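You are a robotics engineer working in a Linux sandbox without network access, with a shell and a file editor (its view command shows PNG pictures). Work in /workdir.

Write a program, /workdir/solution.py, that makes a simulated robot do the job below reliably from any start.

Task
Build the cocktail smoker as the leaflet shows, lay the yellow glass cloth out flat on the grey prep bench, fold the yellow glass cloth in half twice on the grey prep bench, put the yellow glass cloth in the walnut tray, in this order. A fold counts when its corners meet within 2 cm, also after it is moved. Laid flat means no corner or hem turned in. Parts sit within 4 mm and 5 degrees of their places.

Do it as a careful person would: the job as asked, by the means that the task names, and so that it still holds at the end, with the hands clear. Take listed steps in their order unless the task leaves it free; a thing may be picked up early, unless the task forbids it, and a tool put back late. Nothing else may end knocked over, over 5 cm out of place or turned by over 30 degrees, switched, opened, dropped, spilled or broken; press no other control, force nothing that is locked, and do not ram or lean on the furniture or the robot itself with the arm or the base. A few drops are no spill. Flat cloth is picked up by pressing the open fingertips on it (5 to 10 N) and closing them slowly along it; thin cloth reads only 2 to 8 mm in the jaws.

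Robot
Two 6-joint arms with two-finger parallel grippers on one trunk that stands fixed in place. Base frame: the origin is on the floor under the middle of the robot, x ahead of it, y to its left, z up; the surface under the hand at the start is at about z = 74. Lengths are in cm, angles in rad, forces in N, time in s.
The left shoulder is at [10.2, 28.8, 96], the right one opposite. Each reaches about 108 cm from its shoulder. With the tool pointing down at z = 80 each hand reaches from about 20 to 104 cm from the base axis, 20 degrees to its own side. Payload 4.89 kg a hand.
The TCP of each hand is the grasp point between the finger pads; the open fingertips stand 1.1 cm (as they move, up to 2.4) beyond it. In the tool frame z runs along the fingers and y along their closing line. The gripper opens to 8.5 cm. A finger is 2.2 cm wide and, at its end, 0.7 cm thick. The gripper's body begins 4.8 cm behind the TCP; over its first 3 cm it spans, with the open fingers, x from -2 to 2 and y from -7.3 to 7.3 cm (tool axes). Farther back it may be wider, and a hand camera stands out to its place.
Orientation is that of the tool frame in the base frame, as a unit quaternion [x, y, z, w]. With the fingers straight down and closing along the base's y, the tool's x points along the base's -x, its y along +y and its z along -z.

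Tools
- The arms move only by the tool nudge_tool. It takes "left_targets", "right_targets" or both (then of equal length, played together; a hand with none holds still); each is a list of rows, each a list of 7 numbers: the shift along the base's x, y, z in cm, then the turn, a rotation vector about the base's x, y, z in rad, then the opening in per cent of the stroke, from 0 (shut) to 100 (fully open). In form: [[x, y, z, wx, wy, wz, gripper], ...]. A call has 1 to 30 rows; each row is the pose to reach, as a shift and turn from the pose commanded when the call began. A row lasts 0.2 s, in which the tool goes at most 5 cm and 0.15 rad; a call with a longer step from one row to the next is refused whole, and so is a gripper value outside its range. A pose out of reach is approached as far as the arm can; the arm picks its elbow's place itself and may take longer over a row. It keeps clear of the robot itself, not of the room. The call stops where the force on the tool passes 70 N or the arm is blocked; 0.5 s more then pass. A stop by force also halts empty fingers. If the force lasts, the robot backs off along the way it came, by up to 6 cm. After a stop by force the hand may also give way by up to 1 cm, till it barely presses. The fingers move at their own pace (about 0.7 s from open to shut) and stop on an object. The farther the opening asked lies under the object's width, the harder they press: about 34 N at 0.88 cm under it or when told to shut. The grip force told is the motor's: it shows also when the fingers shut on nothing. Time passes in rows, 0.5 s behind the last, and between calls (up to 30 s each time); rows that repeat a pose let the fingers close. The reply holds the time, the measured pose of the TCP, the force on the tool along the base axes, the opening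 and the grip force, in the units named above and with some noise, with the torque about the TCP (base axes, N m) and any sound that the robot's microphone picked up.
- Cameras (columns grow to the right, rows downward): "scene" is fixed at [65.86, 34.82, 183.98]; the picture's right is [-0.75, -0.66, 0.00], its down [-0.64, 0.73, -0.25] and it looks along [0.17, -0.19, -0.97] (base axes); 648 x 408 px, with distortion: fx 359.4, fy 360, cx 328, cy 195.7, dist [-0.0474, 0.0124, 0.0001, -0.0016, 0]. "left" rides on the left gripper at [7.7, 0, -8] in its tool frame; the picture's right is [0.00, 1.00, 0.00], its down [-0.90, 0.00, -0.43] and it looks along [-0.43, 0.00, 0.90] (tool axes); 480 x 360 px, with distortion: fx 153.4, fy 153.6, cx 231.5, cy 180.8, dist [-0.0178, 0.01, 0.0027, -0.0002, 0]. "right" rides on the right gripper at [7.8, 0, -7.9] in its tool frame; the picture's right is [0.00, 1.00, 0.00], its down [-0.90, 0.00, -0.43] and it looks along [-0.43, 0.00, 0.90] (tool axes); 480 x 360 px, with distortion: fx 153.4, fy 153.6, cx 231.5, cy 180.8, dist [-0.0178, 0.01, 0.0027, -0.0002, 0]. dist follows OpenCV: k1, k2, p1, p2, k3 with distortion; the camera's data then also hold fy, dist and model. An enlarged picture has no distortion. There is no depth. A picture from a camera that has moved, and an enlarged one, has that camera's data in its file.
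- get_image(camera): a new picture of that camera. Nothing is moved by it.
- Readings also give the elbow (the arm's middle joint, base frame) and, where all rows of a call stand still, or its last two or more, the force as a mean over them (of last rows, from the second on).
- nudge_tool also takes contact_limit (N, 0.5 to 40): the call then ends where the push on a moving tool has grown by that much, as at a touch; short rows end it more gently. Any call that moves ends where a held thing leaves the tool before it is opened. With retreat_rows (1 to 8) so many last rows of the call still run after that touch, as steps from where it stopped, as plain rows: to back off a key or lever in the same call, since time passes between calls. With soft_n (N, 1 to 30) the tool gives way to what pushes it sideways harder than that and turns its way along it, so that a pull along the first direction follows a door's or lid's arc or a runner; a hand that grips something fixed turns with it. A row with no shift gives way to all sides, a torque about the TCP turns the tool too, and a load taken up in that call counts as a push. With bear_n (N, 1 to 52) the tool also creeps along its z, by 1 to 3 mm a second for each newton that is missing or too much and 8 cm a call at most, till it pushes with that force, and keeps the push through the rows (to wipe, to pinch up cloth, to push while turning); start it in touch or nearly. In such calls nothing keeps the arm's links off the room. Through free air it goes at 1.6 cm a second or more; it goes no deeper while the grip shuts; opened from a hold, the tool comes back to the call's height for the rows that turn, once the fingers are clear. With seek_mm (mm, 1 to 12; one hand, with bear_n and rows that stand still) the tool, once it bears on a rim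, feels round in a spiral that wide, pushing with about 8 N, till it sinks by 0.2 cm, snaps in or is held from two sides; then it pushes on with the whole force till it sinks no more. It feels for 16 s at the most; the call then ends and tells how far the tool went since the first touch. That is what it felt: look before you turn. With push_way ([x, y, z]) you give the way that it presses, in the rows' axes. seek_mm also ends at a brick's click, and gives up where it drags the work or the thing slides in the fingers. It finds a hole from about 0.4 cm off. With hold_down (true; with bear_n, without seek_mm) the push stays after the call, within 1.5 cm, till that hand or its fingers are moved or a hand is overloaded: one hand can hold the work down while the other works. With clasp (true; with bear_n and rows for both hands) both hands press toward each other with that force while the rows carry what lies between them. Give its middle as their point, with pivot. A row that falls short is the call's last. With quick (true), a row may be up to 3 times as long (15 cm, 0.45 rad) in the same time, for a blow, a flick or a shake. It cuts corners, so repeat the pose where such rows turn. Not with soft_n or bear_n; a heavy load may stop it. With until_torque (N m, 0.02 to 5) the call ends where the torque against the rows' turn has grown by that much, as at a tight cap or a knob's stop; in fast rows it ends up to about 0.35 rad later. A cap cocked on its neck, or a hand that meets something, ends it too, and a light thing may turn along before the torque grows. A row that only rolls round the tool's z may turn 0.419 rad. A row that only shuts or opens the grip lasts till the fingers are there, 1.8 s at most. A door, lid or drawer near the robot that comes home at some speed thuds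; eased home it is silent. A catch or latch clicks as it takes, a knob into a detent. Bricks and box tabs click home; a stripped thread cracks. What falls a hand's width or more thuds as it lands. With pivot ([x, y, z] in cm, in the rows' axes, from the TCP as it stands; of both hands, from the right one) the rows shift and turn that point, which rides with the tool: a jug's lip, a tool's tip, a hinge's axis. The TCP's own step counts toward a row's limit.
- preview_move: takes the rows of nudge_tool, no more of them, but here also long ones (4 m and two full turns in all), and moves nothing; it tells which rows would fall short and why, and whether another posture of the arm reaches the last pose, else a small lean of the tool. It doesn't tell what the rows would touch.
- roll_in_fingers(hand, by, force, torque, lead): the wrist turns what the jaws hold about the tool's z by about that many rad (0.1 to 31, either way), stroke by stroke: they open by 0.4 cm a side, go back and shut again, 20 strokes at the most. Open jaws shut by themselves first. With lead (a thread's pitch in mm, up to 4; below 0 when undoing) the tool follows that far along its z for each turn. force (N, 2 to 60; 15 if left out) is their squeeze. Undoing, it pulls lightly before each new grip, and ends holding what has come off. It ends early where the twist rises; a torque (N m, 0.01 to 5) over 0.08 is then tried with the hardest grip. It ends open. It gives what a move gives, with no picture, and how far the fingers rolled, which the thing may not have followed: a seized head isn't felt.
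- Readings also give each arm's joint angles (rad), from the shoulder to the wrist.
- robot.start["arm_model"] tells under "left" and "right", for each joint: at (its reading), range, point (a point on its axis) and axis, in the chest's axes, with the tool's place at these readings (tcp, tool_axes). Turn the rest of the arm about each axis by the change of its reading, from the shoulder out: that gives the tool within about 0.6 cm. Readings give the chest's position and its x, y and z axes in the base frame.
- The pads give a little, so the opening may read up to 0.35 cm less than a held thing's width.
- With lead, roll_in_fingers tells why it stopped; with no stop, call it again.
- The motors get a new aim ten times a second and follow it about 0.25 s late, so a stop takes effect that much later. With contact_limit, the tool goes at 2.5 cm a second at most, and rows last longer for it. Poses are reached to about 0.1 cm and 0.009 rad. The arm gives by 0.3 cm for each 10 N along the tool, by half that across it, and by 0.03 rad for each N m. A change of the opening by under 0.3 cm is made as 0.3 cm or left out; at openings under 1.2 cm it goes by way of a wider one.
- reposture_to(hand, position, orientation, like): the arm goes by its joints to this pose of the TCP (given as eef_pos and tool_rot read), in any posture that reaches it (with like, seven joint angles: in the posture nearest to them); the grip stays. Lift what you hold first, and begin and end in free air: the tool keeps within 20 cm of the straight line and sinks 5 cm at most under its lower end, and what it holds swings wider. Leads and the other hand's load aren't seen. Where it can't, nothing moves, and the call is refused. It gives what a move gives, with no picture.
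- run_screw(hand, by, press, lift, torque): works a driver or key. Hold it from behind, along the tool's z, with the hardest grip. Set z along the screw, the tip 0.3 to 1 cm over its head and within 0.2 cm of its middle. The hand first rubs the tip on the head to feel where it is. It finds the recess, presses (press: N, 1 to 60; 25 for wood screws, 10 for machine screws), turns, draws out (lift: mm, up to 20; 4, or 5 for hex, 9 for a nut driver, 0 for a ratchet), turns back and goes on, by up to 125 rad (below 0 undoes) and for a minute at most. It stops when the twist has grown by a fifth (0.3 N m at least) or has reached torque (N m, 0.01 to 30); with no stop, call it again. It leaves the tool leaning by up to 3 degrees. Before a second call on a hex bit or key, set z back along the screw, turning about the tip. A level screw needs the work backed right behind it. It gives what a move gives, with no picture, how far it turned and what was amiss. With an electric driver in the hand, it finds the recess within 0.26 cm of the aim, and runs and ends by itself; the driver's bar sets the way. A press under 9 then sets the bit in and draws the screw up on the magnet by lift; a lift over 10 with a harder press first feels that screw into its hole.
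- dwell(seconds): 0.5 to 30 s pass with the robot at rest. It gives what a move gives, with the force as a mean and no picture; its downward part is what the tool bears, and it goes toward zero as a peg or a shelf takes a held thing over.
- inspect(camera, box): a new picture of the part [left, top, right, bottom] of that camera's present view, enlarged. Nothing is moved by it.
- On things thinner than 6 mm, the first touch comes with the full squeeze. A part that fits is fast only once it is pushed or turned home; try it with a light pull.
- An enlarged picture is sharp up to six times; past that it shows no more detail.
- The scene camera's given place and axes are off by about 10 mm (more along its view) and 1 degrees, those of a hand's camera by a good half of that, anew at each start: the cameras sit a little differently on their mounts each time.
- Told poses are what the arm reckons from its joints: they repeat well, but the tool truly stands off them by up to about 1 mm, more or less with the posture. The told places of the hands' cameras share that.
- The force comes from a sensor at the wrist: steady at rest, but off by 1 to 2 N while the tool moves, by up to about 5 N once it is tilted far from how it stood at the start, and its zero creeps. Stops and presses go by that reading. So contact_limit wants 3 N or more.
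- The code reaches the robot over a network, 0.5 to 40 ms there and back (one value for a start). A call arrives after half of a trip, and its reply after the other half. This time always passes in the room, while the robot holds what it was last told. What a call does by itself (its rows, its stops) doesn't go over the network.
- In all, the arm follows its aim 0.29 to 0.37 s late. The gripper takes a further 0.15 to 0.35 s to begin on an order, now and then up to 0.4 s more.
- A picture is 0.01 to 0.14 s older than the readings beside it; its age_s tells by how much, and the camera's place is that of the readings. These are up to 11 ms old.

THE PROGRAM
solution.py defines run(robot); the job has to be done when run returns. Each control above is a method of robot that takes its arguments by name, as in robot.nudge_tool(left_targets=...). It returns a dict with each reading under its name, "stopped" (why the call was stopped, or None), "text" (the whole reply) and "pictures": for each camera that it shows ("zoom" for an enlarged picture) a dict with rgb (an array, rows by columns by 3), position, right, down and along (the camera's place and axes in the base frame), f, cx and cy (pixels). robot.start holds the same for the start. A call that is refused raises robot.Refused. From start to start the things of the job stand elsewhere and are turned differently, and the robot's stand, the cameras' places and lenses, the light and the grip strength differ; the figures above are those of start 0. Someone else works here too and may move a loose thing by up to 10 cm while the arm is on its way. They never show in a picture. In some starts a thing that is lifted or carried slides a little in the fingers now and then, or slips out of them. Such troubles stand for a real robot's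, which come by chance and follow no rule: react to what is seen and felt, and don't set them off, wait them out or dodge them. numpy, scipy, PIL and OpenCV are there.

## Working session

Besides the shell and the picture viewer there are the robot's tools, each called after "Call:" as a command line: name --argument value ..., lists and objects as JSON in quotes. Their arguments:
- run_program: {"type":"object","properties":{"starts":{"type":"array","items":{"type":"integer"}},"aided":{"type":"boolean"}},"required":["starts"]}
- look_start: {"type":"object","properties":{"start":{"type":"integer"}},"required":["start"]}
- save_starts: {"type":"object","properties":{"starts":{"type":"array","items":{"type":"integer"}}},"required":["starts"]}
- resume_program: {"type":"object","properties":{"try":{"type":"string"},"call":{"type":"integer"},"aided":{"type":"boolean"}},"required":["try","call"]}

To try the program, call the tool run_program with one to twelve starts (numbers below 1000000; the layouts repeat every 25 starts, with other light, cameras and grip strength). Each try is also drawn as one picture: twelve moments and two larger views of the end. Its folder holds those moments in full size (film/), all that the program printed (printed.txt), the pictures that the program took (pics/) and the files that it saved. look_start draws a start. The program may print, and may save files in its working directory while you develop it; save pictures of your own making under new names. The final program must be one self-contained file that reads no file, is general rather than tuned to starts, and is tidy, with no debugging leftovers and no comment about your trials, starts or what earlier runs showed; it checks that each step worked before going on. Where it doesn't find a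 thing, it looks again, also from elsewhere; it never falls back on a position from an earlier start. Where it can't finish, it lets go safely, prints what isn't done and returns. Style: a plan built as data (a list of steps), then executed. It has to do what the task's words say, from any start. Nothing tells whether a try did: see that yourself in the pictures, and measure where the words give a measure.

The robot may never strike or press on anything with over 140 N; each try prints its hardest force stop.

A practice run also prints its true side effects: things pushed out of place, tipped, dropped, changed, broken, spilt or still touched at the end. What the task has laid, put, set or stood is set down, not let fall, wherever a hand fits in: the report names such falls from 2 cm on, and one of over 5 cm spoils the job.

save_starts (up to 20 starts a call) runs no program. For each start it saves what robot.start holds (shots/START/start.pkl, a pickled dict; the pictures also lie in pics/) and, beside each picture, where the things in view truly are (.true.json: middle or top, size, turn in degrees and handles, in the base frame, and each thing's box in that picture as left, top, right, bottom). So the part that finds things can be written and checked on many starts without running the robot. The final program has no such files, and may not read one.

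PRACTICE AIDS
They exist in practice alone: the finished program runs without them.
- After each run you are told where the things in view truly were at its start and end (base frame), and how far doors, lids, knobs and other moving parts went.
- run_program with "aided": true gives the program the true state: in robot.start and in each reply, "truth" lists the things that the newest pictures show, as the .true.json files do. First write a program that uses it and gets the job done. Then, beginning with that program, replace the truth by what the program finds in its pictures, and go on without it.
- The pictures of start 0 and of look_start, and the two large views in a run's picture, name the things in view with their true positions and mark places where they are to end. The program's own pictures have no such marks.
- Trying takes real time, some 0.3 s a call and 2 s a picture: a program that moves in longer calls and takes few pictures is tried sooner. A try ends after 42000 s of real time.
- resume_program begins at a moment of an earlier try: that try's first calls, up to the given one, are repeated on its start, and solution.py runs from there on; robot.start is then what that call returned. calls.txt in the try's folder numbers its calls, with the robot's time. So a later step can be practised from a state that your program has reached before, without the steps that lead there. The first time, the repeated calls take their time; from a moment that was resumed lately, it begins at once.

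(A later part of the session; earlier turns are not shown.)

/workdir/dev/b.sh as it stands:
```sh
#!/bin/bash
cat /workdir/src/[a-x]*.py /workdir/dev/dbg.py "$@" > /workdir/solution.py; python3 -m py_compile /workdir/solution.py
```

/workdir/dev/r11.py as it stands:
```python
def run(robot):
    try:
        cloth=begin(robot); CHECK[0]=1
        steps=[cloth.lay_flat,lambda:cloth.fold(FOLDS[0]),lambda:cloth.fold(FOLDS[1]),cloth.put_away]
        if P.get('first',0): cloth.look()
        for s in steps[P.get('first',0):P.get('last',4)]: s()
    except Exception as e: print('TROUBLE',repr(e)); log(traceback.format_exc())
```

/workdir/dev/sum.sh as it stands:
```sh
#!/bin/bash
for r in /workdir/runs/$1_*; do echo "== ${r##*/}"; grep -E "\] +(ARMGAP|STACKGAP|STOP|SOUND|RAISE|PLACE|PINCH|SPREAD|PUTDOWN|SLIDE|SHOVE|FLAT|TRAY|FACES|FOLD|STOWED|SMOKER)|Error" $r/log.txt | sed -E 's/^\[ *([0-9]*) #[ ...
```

```bash
cd /workdir && dev/sum.sh 048; tail -2 runs/048_start17/log.txt; cat src/c_parts.py src/e_smoker.py
```

```text
== 048_start17
TRAY [77.7 -38.5] -0.21 [76.7, -36.9, 75.3] -13.0;SHOVE [-11.08 -4.62] -2.2;FACES True [0.65] [-0.1 -0.7 0. ] [0.3 -0.8 -0.5] [0.6 -0.5 -0.7] [0.7, 0.5, 1.0, 0.6, 1.0, 1.0];STOWED [0. -1. 0.] [0.2 -0.8 -0.3] [-0.2 -0.8 -0.8] 1.1;
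[ 367 #25] look area 294 box [ 76.89 -36.78] -0.21 [20.87 14.59] [([65.4, -41.7], 1.4), ([68.2, -27.5], 3.0), ([88.5, -31.8], 3.5), ([85.6, -45.6], 7.9)] TRUE ([[65.8, -39.9, 75.5], [65.8, -40.9, 75.5], [66.0, -40.7, 75.2], [65.6, -40.7, 74.7]], 0.27)
[ 367 #25] STOWED [ 0. -1.  0.] [ 0.2 -0.8 -0.3] [-0.2 -0.8 -0.8] 1.1

# ---------------------------------------------------------------- the smoker's parts, and finding them

@dataclass(frozen=True)
class Part:
    """A turned part. Its profile lists corners (radius, height, rounding), up the outside first.
    From above it shows as a ring or disc (inner radius, outer radius, height) of pixels that have its looks,
    and it counts as found where close pictures show the share proof of its outline."""
    name: str
    profile: tuple
    spot: tuple
    looks: Callable
    proof: float

    @property
    def height(self):
        return max(corner[1] for corner in self.profile)

    @property
    def radius(self):
        return max(corner[0] for corner in self.profile)

    @cached_property
    def solid(self):
        """Its section, a little thinned, by height and radius in cells of 0.1 mm."""
        mask = np.zeros((1000, 1000), np.uint8)
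        cv2.fillPoly(mask, [np.round(100 * np.array(self.profile)[:, :2]).astype(np.int32) + [0, 100]], 1)
        return ndimage.distance_transform_edt(mask) > 2 + 42 * max(corner[2] for corner in self.profile)


@dataclass
class Pose:
    """Where a part is; support is the share of its outline that the pictures show there."""
    foot: np.ndarray
    axis: np.ndarray
    support: float = 0.0

    def at(self, height):
        return self.foot + height * self.axis

    @property
    def tilt(self):
        return angle_between(self.axis, UP)


def golden(light, red, yellow):
    return yellow > 0.25


def dark_line(light, red, yellow):
    return (ndimage.grey_closing(light, 9) - light > 0.25) & (yellow < 0.2)


def oaken(light, red, yellow):
    return (red > 0.2) & (yellow > 0.15) & (yellow < 0.6)


def glinting(light, red, yellow):
    contrast = ndimage.maximum_filter(light, 9) - ndimage.minimum_filter(light, 9)
    return (contrast / 0.4).clip(0, 1) * (yellow < 0.06) * (red < 0.06)


def dark_brown(light, red, yellow):
    return (light < -0.3) & (red > 0.06) & (yellow < 0.18)


RING = Part("slate's ring", ((3.28, 0, 0), (3.28, 0.79, 0), (3.1, 0.8, 0), (2.9, 0.56, 0), (2.9, 0, 0)),
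            (2.8, 3.4, 2.1), golden, 0.8)
GLASS = Part("glass", ((2.8, 0.08, 0), (2.85, 7.42, 0), (2.61, 7.48, 0), (2.56, 1.0, 0), (0, 1.0, 0), (0, 0, 0)),
             (2.4, 3.0, 8.0), dark_line, 0.6)
TOP = Part("oak top", ((2.45, 0, 0), (2.45, 0.8, 0), (3.6, 0.8, 0), (3.6, 1.8, 0.2), (2.1, 1.82, 0),
                       (2.1, 4.2, 0.15), (1.42, 4.2, 0), (1.28, 4.02, 0), (1.28, 0, 0)),
           (0, 3.6, 2.7), oaken, 0.6)
CUP = Part("burner cup", ((1.05, 0, 0), (1.2, 0.17, 0), (1.2, 1.6, 0), (1.6, 1.58, 0), (1.6, 2.7, 0), (1.33, 2.7, 0),
                          (1.33, 1.9, 0), (1.03, 1.7, 0), (1.03, 0.2, 0), (0, 0.2, 0), (0, 0, 0)),
           (0, 1.6, 2.8), glinting, 0.6)
LID = Part("lid", ((2.24, 0, 0), (2.25, 1.96, 0.3), (0, 2.0, 0), (0, 1.3, 0), (1.8, 1.3, 0), (1.8, 0, 0)),
           (0, 2.3, 1.9), dark_brown, 0.65)


COARSE, FINE = (0.4, 0.2, 0.12), (0.12, 0.06, 0.03)


def outline(part, pose, eye):
    """Points and directions of the part's edges and silhouettes that can be seen from eye."""
    toward = eye - pose.foot
    side = unit(np.cross(pose.axis, toward + 1e-6))
    frame = np.column_stack([np.cross(side, pose.axis), side, pose.axis])
    eye = toward @ frame
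    points, directions = [], []
    for (radius, z, rounding), (next_radius, next_z, _) in zip(part.profile, part.profile[1:] + part.profile[:1]):
        angles = np.linspace(0, 2 * np.pi, int(20 * radius), endpoint=False)
        radial = np.column_stack([np.cos(angles), np.sin(angles), 0 * angles])
        along = np.cross(UP, radial)
        core = (radius - rounding) * radial + (z - rounding) * UP
        graze = unit(np.cross(along, eye - core))
        slope = (graze * (radial + UP)).sum(1, keepdims=True)
        points.append(core + rounding * np.where(np.abs(slope) >= 1, graze * np.sign(slope), unit(radial + UP)))
        directions.append(along)
        if abs(next_radius - radius) < 0.1 and radius < eye[0]:
            heights = np.arange(z + 0.15, next_z - 0.1, 0.3)[:, None] * UP
            for angle in np.arccos(radius / eye[0]) * vec(1, -1):
                points.append(radius * heading(angle) + heights)
                directions.append(np.tile(UP, (len(heights), 1)))
    points, directions = np.concatenate(points), np.concatenate(directions)
    rays = points[:, None] + unit(eye - points)[:, None] * np.arange(0.1, 8, 0.15)[:, None]
    cells = (100 * np.stack([rays[..., 2] + 1, norm(rays[..., :2])])).astype(int).clip(0, 999)
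    seen = ~part.solid[cells[0], cells[1]].any(1)
    return pose.foot + points[seen] @ frame.T, directions[seen] @ frame.T


def edge_offsets(picture, points, directions, blur):
    """For each point, the direction in which it moves across its edge in the picture,
    how far the picture's edge lies off that way, and how clearly it shows."""
    rays = points - picture.eye
    across = unit(np.cross(directions, rays))
    pixels = picture.pixels(points)
    tangent = unit(picture.pixels(points + 0.01 * directions) - pixels)
    normal = tangent[:, ::-1] * [1, -1]
    pixels_per_cm = ((picture.pixels(points + 0.01 * across) - pixels) * normal).sum(1) / 0.01
    width = max(1.2, blur * np.median(np.abs(pixels_per_cm)))
    steps = np.arange(-int(2.5 * width), int(2.5 * width) + 1)
    edges = sample(picture.edges, pixels[:, None] + steps[:, None] * normal[:, None])
    twice = np.column_stack([normal[:, 0] ** 2 - normal[:, 1] ** 2, 2 * normal[:, 0] * normal[:, 1]])
    agreement = (unit(edges) * twice[:, None]).sum(2).clip(0) ** 4
    weights = norm(edges) * agreement * np.exp(-0.5 * (steps / width) ** 2)
    total = weights.sum(1)
    return across, weights @ steps / (total + 1e-6) / pixels_per_cm, np.minimum(total / 0.6, 1)


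def fit(part, pictures, pose, blurs=FINE, tilting=True, floor=0.0):
    """Draws a pose onto the edges in the pictures, from coarse to fine; what lies below floor is hidden."""
    support = 0.0
    for blur in np.repeat(blurs, 4):
        middle = pose.at(part.height / 2)
        rows, offsets, weights = [], [], []
        for picture in pictures:
            points, directions = outline(part, pose, picture.eye)
            bare = points[:, 2] > floor
            seen = picture.shows(points) & bare
            if seen.sum() < 0.4 * bare.sum() + 10:
                return replace(pose, support=0.0)
            across, offset, weight = edge_offsets(picture, points[seen], directions[seen], blur)
            rows.append(np.hstack([across, np.cross(points[seen] - middle, across) * tilting]))
            offsets.append(offset)
            weights.append(weight)
        rows, offsets, weights = (np.concatenate(x) for x in (rows, offsets, weights))
        step = np.linalg.solve(rows.T * weights @ rows + 0.3 * np.eye(6), rows.T * weights @ offsets)
        axis = turn(step[3:]) @ pose.axis
        support = weights.mean()
        pose = Pose(middle + step[:3] - axis * part.height / 2, axis)
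    return replace(pose, support=support)


def spots(part, picture, count):
    """The places within the left arm's reach that look most like the part, each with how much it does."""
    inner, outer, height = part.spot
    cell = 0.15
    x, y = np.meshgrid(np.arange(52, 112, cell), np.arange(-10, 90, cell), indexing="ij")
    grid = np.dstack([x, y, np.full_like(x, BENCH + height)])
    likeness = sample(part.looks(*np.moveaxis(picture.tints, 2, 0)).astype(np.float32), picture.pixels(grid))
    r = norm(np.dstack(np.mgrid[-40:41, -40:41])) * cell
    on, off = (r >= inner) & (r < outer), (r < inner - 0.6) | (r > outer + 0.6) & (r < outer + 1.8)
    response = cv2.filter2D(likeness, -1, on / on.sum() - off / off.sum())
    response *= picture.shows(grid) & (norm((grid - ARM_BASE[LEFT])[..., :2]) < 103)
    peaks = (response == ndimage.maximum_filter(response, 25)) & (response > 0.06)
    best = np.argsort(-response[peaks])[:count]
    return zip(grid[peaks][best], response[peaks][best])


def attitudes(part):
    """The axes from which a fit starts: upright, leaning on an edge, and lying."""
    lying = np.radians(76) if part is CUP else np.pi / 2
    around = np.arange(8) * np.pi / 4
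    return [UP] + [leaning(0.3, a) for a in around[::2]] + [leaning(lying, a) for a in around] * (part in (CUP, GLASS))


def lowest_point(part, pose):
    return min(pose.at(z)[2] - radius * np.sin(pose.tilt) for radius, z, _ in part.profile)


def resting(part, axis, picture, point, height):
    """The part on the bench with that axis, so that the picture shows its axis at that height on point."""
    z = BENCH + 0.45 - lowest_point(part, Pose(-height * axis, axis))
    return Pose(picture.on_level(picture.pixels(point), z) - height * axis, axis)


def best_fit(part, pictures, guesses, floor=0.0):
    """The best pose that the guesses lead to."""
    tilting, blurs = part is not RING, np.array(COARSE) * min(1, part.radius / 2.5)
    rough = sorted((fit(part, pictures, guess, blurs, tilting, floor) for guess in guesses), key=lambda p: -p.support)
    return max((fit(part, pictures, pose, FINE, tilting, floor) for pose in rough[:4] + guesses[:1]),
               key=lambda pose: pose.support)


def search(part, pictures):
    """Likely poses of a part anywhere on the bench, best first."""
    found = []
    for picture in pictures:
        for point, likeness in spots(part, picture, 3):
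            if part is RING:
                pose = best_fit(part, [picture], [Pose(point - part.height * UP, UP)])
            else:
                height = min(part.spot[2] - 0.5, part.height)
                guesses = [resting(part, axis, picture, point, height) for axis in attitudes(part)]
                pose = best_fit(part, [p for p in pictures if p.shows(point)], guesses)
            if pose.support > 0.5 * part.proof:
                found.append((pose.support * likeness ** 0.5, pose))
    poses = [pose for _, pose in sorted(found, key=lambda entry: -entry[0])]
    return [pose for i, pose in enumerate(poses) if all(norm(pose.foot - other.foot) > 3 for other in poses[:i])]


def mount_error(pictures, rings):
    """The error of a hand camera's mount that reconciles where its pictures show one and the same ring.
    Also gives the ring's pose and the largest disagreement left, in cm."""
    rows, values = [], []
    for picture, ring in zip(pictures, rings):
        seen = (ring.at(RING.height) - picture.eye) @ picture.axes
        trust = np.eye(3) - 0.85 * np.outer(unit(seen), unit(seen))
        rows.append(trust @ np.column_stack([np.eye(3), np.cross(np.eye(3), seen).T, -picture.axes.T, seen]))
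        values.append(-trust @ (seen + picture.eye @ picture.axes))
    rows, values = np.vstack(rows), np.concatenate(values)
    keep_small = np.diag([0.025] * 3 + [2.0] * 3 + [0] * 3 + [5.0])
    solution = np.linalg.solve(rows.T @ rows + keep_small ** 2, rows.T @ values)
    return solution[:6], Pose(solution[6:9] - RING.height * UP, UP), np.abs(rows @ solution - values).max()


# ---------------------------------------------------------------- building the smoker

@dataclass(frozen=True)
class Fitting:
    """How a part goes onto its base: its foot's height over the base's foot when seated, the width
    and height at which the jaws hold it, and how far the fingertips pass that place."""
    part: Part
    base: Part
    seat: float
    width: float
    grip_height: float
    depth: float


SLATE_RADIUS, SLATE_THICKNESS = 8.5, 1.4
OVERVIEWS = (Aim(vec(82, 34, 105)), Aim(vec(84, 54, 105)), Aim(vec(82, 22, 104), 1.2), Aim(vec(82, 56, 104), -1.2))
RING_VIEWS = ((24, 0, 0.1, -0.2, 0), (20, -1.5, 0.35, 0.05, 0.25), (20, 1.5, 0.35, 0.05, -0.25),
              (20, 0, 0.7, 0.17, 0), (30, 0, 0, 0, 0))


def hand_shape(opening):
    """The hand as balls (x, y, z, radius) in the tool frame."""
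    half, tip = opening / 2, finger_length(opening)
    finger = [(x, half + 0.35, z, 0.4) for x in (-0.8, 0, 0.8) for z in (tip - 0.4, tip - 1.6)]
    finger += [(0, half + 1.0, -2, 1.3), (0, half + 1.6, -4.2, 1.6), (0, 5.3, -6.5, 2.2), (0, 1.8, -6.8, 2.2)]
    body = [(0, 0, -11, 4.5), (0, 0, -17, 5), (4.5, 0, -9.5, 2.5), (7.7, 0, -9, 2.8)]
    return np.array(finger + [(x, -y, z, r) for x, y, z, r in finger] + body)


def distance_to_cylinder(points, pose, radius, height):
    z = (points - pose.foot) @ pose.axis
    r = norm(points - pose.foot - z[:, None] * pose.axis)
    return np.hypot((r - radius).clip(0), (np.abs(z - height / 2) - height / 2).clip(0))


class Smoker:
    """Stacks the smoker's parts on the slate with the left hand."""

    def __init__(self, arms):
        self.arms = arms
        self.poses = {}

    # Seeing

    def overviews(self, aims):
        pictures = []
        for aim in aims:
            self.arms.travel(LEFT, aim)
            pictures.append(self.arms.overview(LEFT))
        return pictures

    def survey(self):
        """Finds the slate, trues the camera's mount on its ring and notes where the other parts are."""
        for aims in (OVERVIEWS[:2], OVERVIEWS[2:], OVERVIEWS[:2]):
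            pictures = self.overviews(aims)
            if any(self.true_camera(ring) for ring in search(RING, pictures)[:2]):
                pictures = [picture.mounted(self.arms.mount[LEFT]) for picture in pictures]
                for part in (GLASS, TOP, CUP, LID):
                    for pose in search(part, pictures)[:1]:
                        self.poses[part] = pose
                return
        raise Trouble("the slate wasn't found")

    def true_camera(self, ring):
        pictures, rings = [], []
        point = at_height(ring.foot, BENCH + SLATE_THICKNESS + RING.height)
        for view in RING_VIEWS:
            self.arms.travel(LEFT, self.arms.viewpoint(LEFT, point, *view), BENCH + 13)
            pictures.append(self.arms.close_up(LEFT, point, 6))
            rings += search(RING, pictures[-1:])[:1]
            if len(rings) < len(pictures) or rings[-1].support < RING.proof:
                return False
        error, ring, disagreement = mount_error(pictures, rings)
        if disagreement < 0.12:
            self.arms.mount[LEFT], self.poses[RING] = error, ring
        return disagreement < 0.12

    def floor_under(self, pose):
        """The height below which a part with this pose is hidden by the parts that it sits in."""
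        return max([0] + [other.at(part.height)[2] - 0.3 for part, other in self.poses.items()
                          if norm(level(other.foot - pose.foot)) < 1.5 and other.foot[2] < pose.foot[2] - 1])

    def examine(self, part, guess):
        """The part's pose from two close views of where it is thought to be, or None if it isn't there."""
        middle = guess.at(part.height / 2)
        pictures = []
        for side in (0.7, -0.7) if self.arms.aim[LEFT].yaw > 0 else (-0.7, 0.7):
            aim = self.arms.viewpoint(LEFT, middle, 23 + part.height / 2, side, 0.35, 0.05)
            self.arms.travel(LEFT, within_reach(LEFT, aim.raised_to(self.clear_height())), self.clear_height())
            pictures.append(self.arms.close_up(LEFT, middle, part.radius + part.height / 4 + 1.5))
        axes = [guess.axis] + (attitudes(part) if part is not RING else [])
        floor = self.floor_under(guess)
        pose = best_fit(part, pictures, [Pose(middle - axis * part.height / 2, axis) for axis in axes], floor)
        if pose.tilt < 0.07:
            upright = Pose(pose.at(part.height / 2) - UP * part.height / 2, UP)
            pose = fit(part, pictures, upright, FINE[1:], False, floor)
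        return pose if pose.support > part.proof else None

    def locate(self, part):
        """Looks where the part was last, then over the whole bench, then over it from elsewhere."""
        for aims in ((), OVERVIEWS[:2], OVERVIEWS[2:], OVERVIEWS[:2]):
            guesses = search(part, self.overviews(aims))[:3] if aims else [self.poses[part]] if part in self.poses else []
            for guess in guesses:
                pose = self.examine(part, guess)
                if pose:
                    self.poses[part] = pose
                    return pose
            self.poses.pop(part, None)
        raise Trouble(f"the {part.name} wasn't found")

    def stays(self, part):
        """Whether one more picture from where the hand stands shows the part where it was."""
        known = self.poses[part]
        picture = self.arms.close_up(LEFT, known.at(part.height / 2), part.radius + part.height / 4 + 1)
        seen = fit(part, [picture], known, (0.2, *FINE), False, self.floor_under(known))
        return seen.support > 0.75 * part.proof and norm(level(seen.foot - known.foot)) < 0.25

    # Planning

    def clear_height(self):
        """The TCP's height at which the hand, with what it holds, passes over all the parts."""
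        tops = [max(pose.at(part.height)[2], BENCH + 8.5) for part, pose in self.poses.items()]
        return max(tops + [BENCH + 8.5]) + (4.5 if self.arms.opening[LEFT] > 8 else 9)

    def clearance(self, aim, opening, part):
        """The gap between the hand and the other parts, the bench, and whatever stands behind the parts."""
        shape = hand_shape(opening)
        points = aim.point(shape[:, :3])
        gaps = [distance_to_cylinder(points, pose, other.radius, other.height)
                for other, pose in self.poses.items() if other is not part]
        slate = Pose(self.poses[RING].at(-SLATE_THICKNESS), UP)
        gaps += [distance_to_cylinder(points, slate, SLATE_RADIUS, SLATE_THICKNESS) + 0.8,
                 points[:, 2] - BENCH + 0.8, max(100, self.poses[part].foot[0] + 7) - points[:, 0]]
        return (np.array(gaps) - shape[:, 3]).min()

    def plan_grasp(self, fitting, pose):
        """The aim that holds the part across its axis, as nearly along it as reach and neighbours allow."""
        opening = min(STROKE, fitting.width + 2)
        across = unit(np.cross(pose.axis, heading(bearing(pose.axis) + 1e-3) if pose.tilt < 0.5 else UP))
        choices = []
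        for spin in np.arange(24) * np.pi / 12:
            closing = turn(spin * pose.axis) @ across
            for skew in np.arange(-10, 11) * 0.14:
                fingers = turn(skew * closing) @ -pose.axis
                tcp = pose.at(fitting.grip_height) + (fitting.depth - finger_length(fitting.width)) * fingers
                aim = Aim.of(tcp, np.column_stack([np.cross(closing, fingers), closing, fingers]))
                if abs(aim.yaw) > 2.4 or norm(aim.lean) > 0.7 or abs(closing[2]) > 0.15:
                    continue
                if min(spare_reach(LEFT, aim), spare_reach(LEFT, aim.moved(-5 * fingers))) < 0.5:
                    continue
                gap = self.clearance(aim, opening, fitting.part)
                cost = 3 * abs(skew) + 1.5 * norm(aim.lean) + 8 * norm(aim.lean) ** 3 + 0.3 * abs(aim.yaw)
                if gap > 0:
                    choices.append((cost + 4 * abs(closing[2]) + 2 * max(0, 1.5 - gap) ** 2, aim))
        if not choices:
            raise Trouble(f"the {fitting.part.name} lies where the hand can't take it")
        return min(choices, key=lambda choice: choice[0])[1], opening

    def seat_of(self, fitting):
        return self.poses[fitting.base].at(fitting.seat)

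    def plan_placing(self, fitting, held):
        """The aim that seats the part upright; held is its pose in the tool frame."""
        now = self.arms.aim[LEFT]
        upright = turn(swing(now.axes @ held.axis, UP)) @ now.axes
        choices = []
        for spin in np.arange(-12, 12) * np.pi / 12:
            axes = turn(spin * UP) @ upright
            aim = Aim.of(self.seat_of(fitting) - axes @ held.foot, axes)
            if abs(aim.yaw) < 2.6 and spare_reach(LEFT, aim.moved(5 * UP)) > 2:
                choices.append((0.2 * abs(aim.yaw - now.yaw) + 0.25 * abs(aim.yaw) - 3 * axes[0, 2], aim))
        if not choices:
            raise Trouble(f"the {fitting.part.name} can't be turned upright over its place")
        return min(choices, key=lambda choice: choice[0])[1]

    # Handling

    def holds(self, fitting):
        return abs(self.arms.opening[LEFT] - fitting.width) < 0.45

    def let_go(self, opening):
        """Opens the jaws and draws the fingers back from between the parts."""
        arms = self.arms
        arms.jaws(opening, LEFT)
        away = unit(UP - arms.aim[LEFT].axes[:, 2])
        arms.move(LEFT, within_reach(LEFT, arms.aim[LEFT].moved(6 * away), spare=0.2), pace=2)
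        arms.jaws(STROKE, LEFT)

    def pick(self, fitting, pose):
        """Takes the part; gives its pose in the tool frame, or None if it wasn't got."""
        arms, part = self.arms, fitting.part
        aim, opening = self.plan_grasp(fitting, pose)
        back = -aim.axes[:, 2]
        arms.travel(LEFT, aim.moved(5 * back), self.clear_height())
        arms.jaws(opening, LEFT)
        if self.stays(part) and arms.feel(LEFT, aim, 0.5) < 0.8 and self.stays(part):
            if norm(aim.tcp - arms.aim[LEFT].tcp) > 0.25:
                arms.move(LEFT, arms.aim[LEFT].moved(0.3 * back))
            arms.jaws(0, LEFT)
            if self.holds(fitting):
                aim = arms.aim[LEFT]
                foot, axis = (pose.foot - aim.tcp) @ aim.axes, pose.axis @ aim.axes
                return Pose(foot * [1, 0, 1], unit(axis * [1, 0, 1]))
        self.let_go(opening)
        return None

    def place(self, fitting, held):
        """Carries the part to its base and lowers it till it bears there. Ends early if it slips out."""
        arms, part, base = self.arms, fitting.part, fitting.base
        mouth = base.height - fitting.seat
        others = [pose.at(other.height)[2] for other, pose in self.poses.items() if other is not part]
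        height = max(others) + 2 + norm(held.foot)
        arms.move(LEFT, arms.aim[LEFT].moved(1.5 * UP), pace=0.8, rest=0)
        for attempt in range(4):
            aim = self.plan_placing(fitting, held)
            if self.holds(fitting):
                arms.travel(LEFT, aim.moved((mouth + 2.5) * UP + 7 * heading(aim.yaw)), height, pace=3)
            if not self.holds(fitting):
                return
            if norm(aim.lean) < 0.5 and not self.stays(base):
                self.locate(base)
                continue
            arms.move(LEFT, aim.moved((mouth + 2.5) * UP), aim.moved((mouth + 1.2) * UP), pace=2, rest=2)
            if not self.holds(fitting):
                return
            arms.move(LEFT, aim.moved((mouth + 0.8) * UP), rest=2)
            short = arms.feel(LEFT, aim.moved(-0.4 * UP), 0.2) - 0.4
            if short < 0.6 * mouth or attempt == 3:
                break
            arms.move(LEFT, aim.moved((mouth + 2.5) * UP), pace=1)
        self.poses[part] = Pose(self.seat_of(fitting), UP)
        self.let_go(fitting.width + 1.6)

    def is_seated(self, fitting, pose):
        offset = pose.foot - self.seat_of(fitting)
        return norm(offset[:2]) < 0.35 and abs(offset[2]) < 0.3 and pose.tilt < 0.07

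    def add(self, fitting):
        """Puts a part on its base, and again till it is seen to sit there."""
        for _ in range(7):
            pose = self.locate(fitting.part)
            if self.is_seated(fitting, pose):
                return
            held = self.pick(fitting, pose)
            if held:
                self.place(fitting, held)
                self.arms.jaws(STROKE, LEFT)
        raise Trouble(f"the {fitting.part.name} doesn't sit on the {fitting.base.name}")
```

```bash
cd /workdir && echo '{}' > dev/par.json && dev/b.sh dev/r4.py dev/dbg2.py dev/r11.py
```

```text
(no output)
```

Call:
run_program --starts '[0,1,2,4,5,6,8,9,10,20]' --aided true

```text
start 0: the program ran to its end; ended at 384 s after 155 calls; force stops 0; side effects: none; picture: runs/049_start0/film.png
truly, at the start (base frame, cm): serving slate middle [67.6, 31.7, 75.1], turned -116.0 degrees; small rocks glass middle [90.2, 48.8, 77.8], turned -44.0 degrees; oak smoker top middle [93.7, 28.8, 77.0], turned -179.0 degrees; steel burner cup middle [84.3, 37.9, 76.2], turned -179.0 degrees; dark smoker lid middle [83.4, 31.5, 75.9], turned 87.0 degrees; yellow glass cloth middle [81.9, -1.3, 76.0], its own corners [[84.1, -10.0, 74.1], [72.7, -2.2, 74.4], [70.1, -5.6, 74.4], [95.0, 2.1, 74.1]], 34% lying open; grey prep bench top [96.8, 2.3, 74.0], turned -90.0 degrees; cloth tray top [75.5, -36.6, 74.6], turned -86.0 degrees; walnut tray middle [75.5, -36.6, 75.3], turned -86.0 degrees; smoker board middle [89.4, 33.5, 74.4], turned -89.0 degrees
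truly, at the end (base frame, cm): serving slate middle [67.6, 31.7, 75.1], turned -116.0 degrees; small rocks glass middle [90.2, 48.8, 77.8], turned -44.0 degrees; oak smoker top middle [93.7, 28.8, 77.0], turned -179.0 degrees; steel burner cup middle [84.3, 37.9, 76.2], turned -179.0 degrees; dark smoker lid middle [83.4, 31.5, 75.9], turned 87.0 degrees; yellow glass cloth middle [72.8, -37.0, 75.0], its own corners [[64.5, -44.0, 75.4], [64.3, -44.5, 74.9], [64.5, -44.7, 74.8], [64.6, -44.8, 74.7]], 26% lying open; grey prep bench top [96.8, 2.3, 74.0], turned -90.0 degrees; cloth tray top [75.5, -36.6, 74.6], turned -86.0 degrees; walnut tray middle [75.5, -36.6, 75.3], turned -86.0 degrees; small white bowl middle [65.3, -62.2, 75.4], turned 180.0 degrees; smoker board middle [89.4, 33.5, 74.4], turned -89.0 degrees; cedar block middle [78.3, -69.2, 78.9], turned -90.0 degrees; red t-shirt middle [107.9, -38.2, 78.2], its own corners (two of the hem, then the upper outer ends) [[95.6, -38.4, 74.4], [109.4, -36.2, 74.1], [98.7, -50.8, 74.2], [100.6, -32.1, 74.1]], the middle of its top edge [120.8, -41.2, 74.4], 13% lying open

start 1: the program ran to its end; ended at 756 s after 379 calls; force stops 0; side effects: none; picture: runs/049_start1/film.png
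truly, at the start (base frame, cm): serving slate middle [66.4, 44.3, 75.1], turned 167.0 degrees; small rocks glass middle [85.7, 58.8, 77.8], turned 95.0 degrees; oak smoker top middle [90.9, 35.4, 77.0], turned -159.0 degrees; steel burner cup middle [80.4, 49.0, 76.2], turned -144.0 degrees; dark smoker lid middle [80.7, 42.1, 75.9], turned 68.0 degrees; yellow glass cloth middle [81.9, 8.7, 76.0], its own corners [[84.1, 0.0, 74.1], [72.7, 7.8, 74.4], [70.1, 4.4, 74.4], [95.0, 12.1, 74.1]], 34% lying open; grey prep bench top [96.8, 12.3, 74.0], turned -90.0 degrees; cloth tray top [76.2, -19.1, 74.6], turned -80.0 degrees; walnut tray middle [76.2, -19.1, 75.3], turned -80.0 degrees
truly, at the end (base frame, cm): serving slate middle [66.4, 44.3, 75.1], turned 167.0 degrees; small rocks glass middle [85.7, 58.8, 77.8], turned 95.0 degrees; oak smoker top middle [90.9, 35.4, 77.0], turned -159.0 degrees; steel burner cup middle [80.4, 49.0, 76.2], turned -144.0 degrees; dark smoker lid middle [80.7, 42.1, 75.9], turned 68.0 degrees; yellow glass cloth middle [79.0, 12.3, 74.1], its own corners [[97.1, -3.4, 74.1], [59.8, 2.4, 74.1], [61.5, 28.1, 74.2], [100.0, 24.1, 74.1]], 100% lying open; grey prep bench top [96.8, 12.3, 74.0], turned -90.0 degrees; cloth tray top [76.2, -19.1, 74.6], turned -80.0 degrees; small white bowl middle [65.3, -52.2, 75.4], turned 180.0 degrees; walnut tray middle [76.2, -19.1, 75.3], turned -80.0 degrees; smoker board middle [86.8, 44.8, 74.4], turned -90.0 degrees; cedar block middle [78.3, -59.2, 78.9], turned -90.0 degrees
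TROUBLE Trouble("the cloth doesn't lie flat")

start 2: the program ran to its end; ended at 598 s after 226 calls; force stops 0; side effects: none; picture: runs/049_start2/film.png
truly, at the start (base frame, cm): serving slate middle [64.6, 37.2, 75.1], turned -105.0 degrees; small rocks glass middle [96.2, 48.8, 78.3], turned -103.0 degrees; oak smoker top middle [88.6, 38.9, 77.0], turned 175.0 degrees; steel burner cup middle [81.3, 53.7, 76.2], turned 76.0 degrees; dark smoker lid middle [80.4, 35.3, 75.9], turned -79.0 degrees; yellow glass cloth middle [81.9, 8.7, 76.0], its own corners [[84.1, 0.0, 74.1], [72.7, 7.8, 74.4], [70.1, 4.4, 74.4], [95.0, 12.1, 74.1]], 34% lying open; grey prep bench top [96.8, 12.3, 74.0], turned -90.0 degrees; cloth tray top [79.3, -30.8, 74.6], turned -90.0 degrees; smoker board middle [84.8, 44.1, 74.4], turned -95.0 degrees; walnut tray middle [79.3, -30.8, 75.3], turned -90.0 degrees
truly, at the end (base frame, cm): serving slate middle [64.6, 37.2, 75.1], turned -105.0 degrees; small rocks glass middle [96.2, 48.8, 78.3], turned -103.0 degrees; oak smoker top middle [88.6, 38.9, 77.0], turned 175.0 degrees; steel burner cup middle [81.3, 53.7, 76.2], turned 76.0 degrees; dark smoker lid middle [80.4, 35.3, 75.9], turned -79.0 degrees; yellow glass cloth middle [76.9, 8.5, 75.6], its own corners [[86.4, 0.6, 74.1], [88.7, 12.7, 74.9], [71.0, 18.6, 74.8], [74.0, -0.5, 75.8]], 27% lying open; grey prep bench top [96.8, 12.3, 74.0], turned -90.0 degrees; cloth tray top [79.3, -30.8, 74.6], turned -90.0 degrees; small white bowl middle [65.3, -52.2, 75.4], turned 180.0 degrees; walnut tray middle [79.3, -30.8, 75.3], turned -90.0 degrees; cedar block middle [78.3, -59.2, 78.9], turned -90.0 degrees; smoker board middle [84.8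, 44.1, 74.4], turned -95.0 degrees
TROUBLE Trouble("the cloth doesn't lie flat")

start 4: the program ran to its end; ended at 342 s after 137 calls; force stops 0; side effects: none; picture: runs/049_start4/film.png
truly, at the start (base frame, cm): serving slate middle [65.4, 30.4, 75.1], turned 33.0 degrees; small rocks glass middle [93.4, 38.5, 78.7], turned 74.0 degrees; oak smoker top middle [96.1, 25.8, 76.7], turned 45.0 degrees; steel burner cup middle [82.5, 40.6, 76.2], turned 174.0 degrees; dark smoker lid middle [77.6, 27.8, 75.6], turned -9.0 degrees; yellow glass cloth middle [81.9, -1.3, 76.0], its own corners [[84.1, -10.0, 74.1], [72.7, -2.2, 74.4], [70.1, -5.6, 74.4], [95.0, 2.1, 74.1]], 34% lying open; grey prep bench top [96.8, 2.3, 74.0], turned -90.0 degrees; cloth tray top [77.4, -28.6, 74.6], turned -82.0 degrees; walnut tray middle [77.4, -28.6, 75.3], turned -82.0 degrees; smoker board middle [87.1, 35.7, 74.4], turned -96.0 degrees
truly, at the end (base frame, cm): serving slate middle [65.4, 30.4, 75.1], turned 33.0 degrees; small rocks glass middle [93.4, 38.5, 78.7], turned 74.0 degrees; oak smoker top middle [96.1, 25.8, 76.7], turned 45.0 degrees; steel burner cup middle [82.5, 40.6, 76.2], turned 174.0 degrees; dark smoker lid middle [77.6, 27.8, 75.6], turned -9.0 degrees; yellow glass cloth middle [76.3, -28.8, 75.0], its own corners [[69.1, -36.7, 75.3], [68.6, -37.3, 75.1], [68.5, -36.7, 74.9], [68.6, -36.9, 74.7]], 27% lying open; grey prep bench top [96.8, 2.3, 74.0], turned -90.0 degrees; cloth tray top [77.4, -28.6, 74.6], turned -82.0 degrees; walnut tray middle [77.4, -28.6, 75.3], turned -82.0 degrees; smoker board middle [87.1, 35.7, 74.4], turned -96.0 degrees; red t-shirt middle [107.9, -38.2, 78.2], its own corners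 (two of the hem, then the upper outer ends) [[95.6, -38.4, 74.4], [109.4, -36.2, 74.1], [98.7, -50.8, 74.2], [100.6, -32.1, 74.1]], the middle of its top edge [120.8, -41.2, 74.4], 13% lying open

start 5: the program ran to its end; ended at 834 s after 379 calls; force stops 0; side effects: none; picture: runs/049_start5/film.png
truly, at the start (base frame, cm): serving slate middle [66.8, 45.9, 75.1], turned -16.0 degrees; small rocks glass middle [88.9, 48.5, 78.7], turned -53.0 degrees; oak smoker top middle [95.8, 37.4, 76.7], turned -62.0 degrees; steel burner cup middle [79.6, 45.6, 76.2], turned -107.0 degrees; dark smoker lid middle [85.6, 35.7, 75.9], turned 155.0 degrees; yellow glass cloth middle [81.9, 8.7, 76.0], its own corners [[84.1, 0.0, 74.1], [72.7, 7.8, 74.4], [70.1, 4.4, 74.4], [95.0, 12.1, 74.1]], 34% lying open; grey prep bench top [96.8, 12.3, 74.0], turned -90.0 degrees; cloth tray top [74.5, -30.6, 74.6], turned -93.0 degrees
truly, at the end (base frame, cm): serving slate middle [66.8, 45.9, 75.1], turned -16.0 degrees; small rocks glass middle [88.9, 48.5, 78.7], turned -53.0 degrees; oak smoker top middle [95.8, 37.4, 76.7], turned -62.0 degrees; steel burner cup middle [79.6, 45.6, 76.2], turned -107.0 degrees; dark smoker lid middle [85.6, 35.7, 75.9], turned 155.0 degrees; yellow glass cloth middle [82.2, 8.4, 74.1], its own corners [[100.8, -7.0, 74.1], [61.3, -3.3, 74.1], [64.0, 24.0, 74.1], [102.7, 20.3, 74.1]], 100% lying open; grey prep bench top [96.8, 12.3, 74.0], turned -90.0 degrees; cloth tray top [74.5, -30.6, 74.6], turned -93.0 degrees; small white bowl middle [65.3, -52.2, 75.4], turned 180.0 degrees; walnut tray middle [74.5, -30.6, 75.3], turned -93.0 degrees; smoker board middle [86.0, 43.8, 74.4], turned -93.0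 degrees; cedar block middle [78.3, -59.2, 78.9], turned -90.0 degrees
TROUBLE Trouble("the cloth doesn't lie flat")

start 6: the program ran to its end; ended at 388 s after 157 calls; force stops 0; side effects: none; picture: runs/049_start6/film.png
truly, at the start (base frame, cm): serving slate middle [65.1, 29.4, 75.1], turned 158.0 degrees; small rocks glass middle [94.0, 46.1, 78.4], turned 126.0 degrees; oak smoker top middle [90.8, 28.7, 77.0], turned -131.0 degrees; steel burner cup middle [82.8, 42.3, 76.2], turned 160.0 degrees; dark smoker lid middle [79.0, 29.3, 75.9], turned 24.0 degrees; yellow glass cloth middle [81.9, -1.3, 76.0], its own corners [[84.1, -10.0, 74.1], [72.7, -2.2, 74.4], [70.1, -5.6, 74.4], [95.0, 2.1, 74.1]], 34% lying open; grey prep bench top [96.8, 2.3, 74.0], turned -90.0 degrees; cloth tray top [76.7, -34.6, 74.6], turned -86.0 degrees; walnut tray middle [76.7, -34.6, 75.3], turned -86.0 degrees; smoker board middle [84.8, 36.4, 74.4], turned -99.0 degrees
truly, at the end (base frame, cm): serving slate middle [65.1, 29.4, 75.1], turned 158.0 degrees; small rocks glass middle [94.0, 46.1, 78.4], turned 126.0 degrees; oak smoker top middle [90.8, 28.7, 77.0], turned -131.0 degrees; steel burner cup middle [82.8, 42.3, 76.2], turned 160.0 degrees; dark smoker lid middle [79.0, 29.3, 75.9], turned 24.0 degrees; yellow glass cloth middle [74.8, -34.2, 74.9], its own corners [[66.5, -40.6, 75.5], [66.1, -41.7, 75.1], [65.9, -41.6, 74.9], [66.2, -41.5, 74.7]], 27% lying open; grey prep bench top [96.8, 2.3, 74.0], turned -90.0 degrees; cloth tray top [76.7, -34.6, 74.6], turned -86.0 degrees; walnut tray middle [76.7, -34.6, 75.3], turned -86.0 degrees; smoker board middle [84.8, 36.4, 74.4], turned -99.0 degrees; red t-shirt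 middle [107.9, -38.2, 78.2], its own corners (two of the hem, then the upper outer ends) [[95.6, -38.4, 74.4], [109.4, -36.2, 74.1], [98.7, -50.8, 74.2], [100.6, -32.1, 74.1]], the middle of its top edge [120.8, -41.2, 74.4], 13% lying open; small white bowl middle [65.3, -62.2, 75.4], turned 180.0 degrees; cedar block middle [78.3, -69.2, 78.9], turned -90.0 degrees

start 8: the program ran to its end; ended at 298 s after 128 calls; force stops 0; side effects: none; picture: runs/049_start8/film.png
truly, at the start (base frame, cm): serving slate middle [66.8, 35.5, 75.1], turned 20.0 degrees; small rocks glass middle [95.2, 54.0, 77.8], turned 26.0 degrees; oak smoker top middle [95.3, 35.2, 77.0], turned -61.0 degrees; steel burner cup middle [82.1, 46.2, 76.2], turned 39.0 degrees; dark smoker lid middle [82.3, 31.8, 75.9], turned 37.0 degrees; yellow glass cloth middle [81.9, 3.7, 76.0], its own corners [[84.1, -5.0, 74.1], [72.7, 2.8, 74.4], [70.1, -0.6, 74.4], [95.0, 7.1, 74.1]], 34% lying open; grey prep bench top [96.8, 7.3, 74.0], turned -90.0 degrees; cloth tray top [78.0, -30.0, 74.6], turned -97.0 degrees; walnut tray middle [78.0, -30.0, 75.3], turned -97.0 degrees
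truly, at the end (base frame, cm): serving slate middle [66.8, 35.5, 75.1], turned 20.0 degrees; small rocks glass middle [95.2, 54.0, 77.8], turned 26.0 degrees; oak smoker top middle [95.3, 35.2, 77.0], turned -61.0 degrees; steel burner cup middle [82.1, 46.2, 76.2], turned 39.0 degrees; dark smoker lid middle [82.3, 31.8, 75.9], turned 37.0 degrees; yellow glass cloth middle [77.0, 5.4, 74.5], its own corners [[83.4, -3.3, 74.7], [83.7, -4.6, 74.3], [84.1, -4.4, 74.2], [83.7, -2.2, 74.1]], 27% lying open; grey prep bench top [96.8, 7.3, 74.0], turned -90.0 degrees; cloth tray top [78.0, -30.0, 74.6], turned -97.0 degrees; walnut tray middle [78.0, -30.0, 75.3], turned -97.0 degrees; small white bowl middle [65.3, -57.2, 75.4], turned 180.0 degrees; cedar block middle [78.3, -64.2, 78.9], turned -90.0 degrees
TROUBLE Rumpled()

start 9: the program ran to its end; ended at 458 s after 180 calls; force stops 0; side effects: none; picture: runs/049_start9/film.png
truly, at the start (base frame, cm): serving slate middle [71.8, 42.8, 75.1], turned -59.0 degrees; small rocks glass middle [94.7, 63.1, 77.8], turned -27.0 degrees; oak smoker top middle [95.9, 38.7, 76.6], turned 148.0 degrees; steel burner cup middle [86.5, 59.1, 76.2], turned 89.0 degrees; dark smoker lid middle [85.5, 39.4, 75.7], turned -90.0 degrees; yellow glass cloth middle [86.9, 13.8, 76.0], its own corners [[89.1, 5.0, 74.1], [77.7, 12.9, 74.4], [75.1, 9.4, 74.4], [100.0, 17.2, 74.1]], 34% lying open; grey prep bench top [101.8, 17.3, 74.0], turned -90.0 degrees; cloth tray top [80.0, -20.4, 74.6], turned -89.0 degrees; walnut tray middle [80.0, -20.4, 75.3], turned -89.0 degrees
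truly, at the end (base frame, cm): serving slate middle [71.8, 42.8, 75.1], turned -59.0 degrees; small rocks glass middle [94.7, 63.1, 77.8], turned -27.0 degrees; oak smoker top middle [95.9, 38.7, 76.6], turned 148.0 degrees; steel burner cup middle [86.5, 59.1, 76.2], turned 89.0 degrees; dark smoker lid middle [85.5, 39.4, 75.7], turned -90.0 degrees; yellow glass cloth middle [79.4, -19.0, 75.6], its own corners [[76.6, -7.8, 74.1], [70.0, -28.0, 75.1], [69.6, -28.2, 74.9], [70.8, -27.8, 74.7]], 35% lying open; grey prep bench top [101.8, 17.3, 74.0], turned -90.0 degrees; cloth tray top [80.0, -20.4, 74.6], turned -89.0 degrees; walnut tray middle [80.0, -20.4, 75.3], turned -89.0 degrees; small white bowl middle [70.3, -47.2, 75.4], turned 180.0 degrees; cedar block middle [83.3, -54.2, 78.9], turned -90.0 degrees; red t-shirt middle [112.9, -23.2, 78.2], its own corners (two of the hem, then the upper outer ends) [[100.6, -23.4, 74.4], [114.4, -21.2, 74.1], [103.7, -35.8, 74.2], [105.6, -17.0, 74.1]], the middle of its top edge [125.8, -26.2, 74.4], 13% lying open; smoker board middle [91.8, 49.8, 74.4], turned -90.0 degrees
TROUBLE Trouble("the cloth doesn't lie within the tray")

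start 10: the program ran to its end; ended at 359 s after 148 calls; force stops 0; side effects: none; picture: runs/049_start10/film.png
truly, at the start (base frame, cm): serving slate middle [67.2, 53.3, 75.1], turned 4.0 degrees; small rocks glass middle [86.1, 63.8, 77.8], turned 22.0 degrees; oak smoker top middle [92.3, 42.7, 77.0], turned -8.0 degrees; steel burner cup middle [82.3, 48.8, 76.2], turned 99.0 degrees; dark smoker lid middle [82.5, 40.6, 75.9], turned -144.0 degrees; yellow glass cloth middle [81.9, 13.7, 76.0], its own corners [[84.1, 5.0, 74.1], [72.7, 12.8, 74.4], [70.1, 9.4, 74.4], [95.0, 17.1, 74.1]], 34% lying open; grey prep bench top [96.8, 17.3, 74.0], turned -90.0 degrees; cloth tray top [77.9, -20.2, 74.6], turned -97.0 degrees; smoker board middle [87.2, 47.0, 74.4], turned -97.0 degrees; walnut tray middle [77.9, -20.2, 75.3], turned -97.0 degrees
truly, at the end (base frame, cm): serving slate middle [67.2, 53.3, 75.1], turned 4.0 degrees; small rocks glass middle [86.1, 63.8, 77.8], turned 22.0 degrees; oak smoker top middle [92.3, 42.7, 77.0], turned -8.0 degrees; steel burner cup middle [82.3, 48.8, 76.2], turned 99.0 degrees; dark smoker lid middle [82.5, 40.6, 75.9], turned -144.0 degrees; yellow glass cloth middle [76.5, -20.7, 75.0], its own corners [[67.2, -26.4, 75.4], [66.9, -26.6, 74.9], [66.4, -25.7, 75.0], [66.2, -25.1, 74.8]], 27% lying open; grey prep bench top [96.8, 17.3, 74.0], turned -90.0 degrees; cloth tray top [77.9, -20.2, 74.6], turned -97.0 degrees; walnut tray middle [77.9, -20.2, 75.3], turned -97.0 degrees; smoker board middle [87.2, 47.0, 74.4], turned -97.0 degrees; red t-shirt middle [107.9, -23.2, 78.2], its own corners (two of the hem, then the upper outer ends) [[95.6, -23.4, 74.4], [109.4, -21.2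, 74.1], [98.7, -35.8, 74.2], [100.6, -17.1, 74.1]], the middle of its top edge [120.8, -26.2, 74.4], 13% lying open; small white bowl middle [65.3, -47.2, 75.4], turned 180.0 degrees; cedar block middle [78.3, -54.2, 78.9], turned -90.0 degrees

start 20: the program ran to its end; ended at 511 s after 207 calls; force stops 0; side effects: none; picture: runs/049_start20/film.png
truly, at the start (base frame, cm): serving slate middle [65.7, 37.0, 75.1], turned -8.0 degrees; small rocks glass middle [95.0, 39.7, 78.7], turned 35.0 degrees; oak smoker top middle [94.9, 26.3, 76.7], turned -35.0 degrees; steel burner cup middle [81.8, 42.4, 76.2], turned 0.0 degrees; dark smoker lid middle [79.2, 28.4, 75.7], turned -125.0 degrees; yellow glass cloth middle [81.9, -1.3, 76.0], its own corners [[84.1, -10.0, 74.1], [72.7, -2.2, 74.4], [70.1, -5.6, 74.4], [95.0, 2.1, 74.1]], 34% lying open; grey prep bench top [96.8, 2.3, 74.0], turned -90.0 degrees; cloth tray top [78.0, -39.0, 74.6], turned -90.0 degrees; walnut tray middle [78.0, -39.0, 75.3], turned -90.0 degrees
truly, at the end (base frame, cm): serving slate middle [65.7, 37.0, 75.1], turned -8.0 degrees; small rocks glass middle [95.0, 39.7, 78.7], turned 35.0 degrees; oak smoker top middle [94.9, 26.3, 76.7], turned -35.0 degrees; steel burner cup middle [81.8, 42.4, 76.2], turned 0.0 degrees; dark smoker lid middle [79.2, 28.4, 75.7], turned -125.0 degrees; yellow glass cloth middle [76.9, -39.7, 75.1], its own corners [[69.3, -45.9, 75.4], [67.3, -46.6, 74.9], [67.2, -46.8, 74.7], [68.9, -46.8, 74.7]], 27% lying open; grey prep bench top [96.8, 2.3, 74.0], turned -90.0 degrees; cloth tray top [78.0, -39.0, 74.6], turned -90.0 degrees; walnut tray middle [78.0, -39.0, 75.3], turned -90.0 degrees; small white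 bowl middle [65.3, -62.2, 75.4], turned 180.0 degrees; cedar block middle [78.3, -69.2, 78.9], turned -90.0 degrees; red t-shirt middle [107.9, -38.2, 78.2], its own corners (two of the hem, then the upper outer ends) [[95.6, -38.4, 74.4], [109.4, -36.2, 74.1], [98.7, -50.8, 74.2], [100.6, -32.1, 74.1]], the middle of its top edge [120.8, -41.2, 74.4], 13% lying open; smoker board middle [88.0, 36.4, 74.4], turned -83.0 degrees; folded red t-shirt middle [91.4, -71.5, 76.9], turned -89.0 degrees
```

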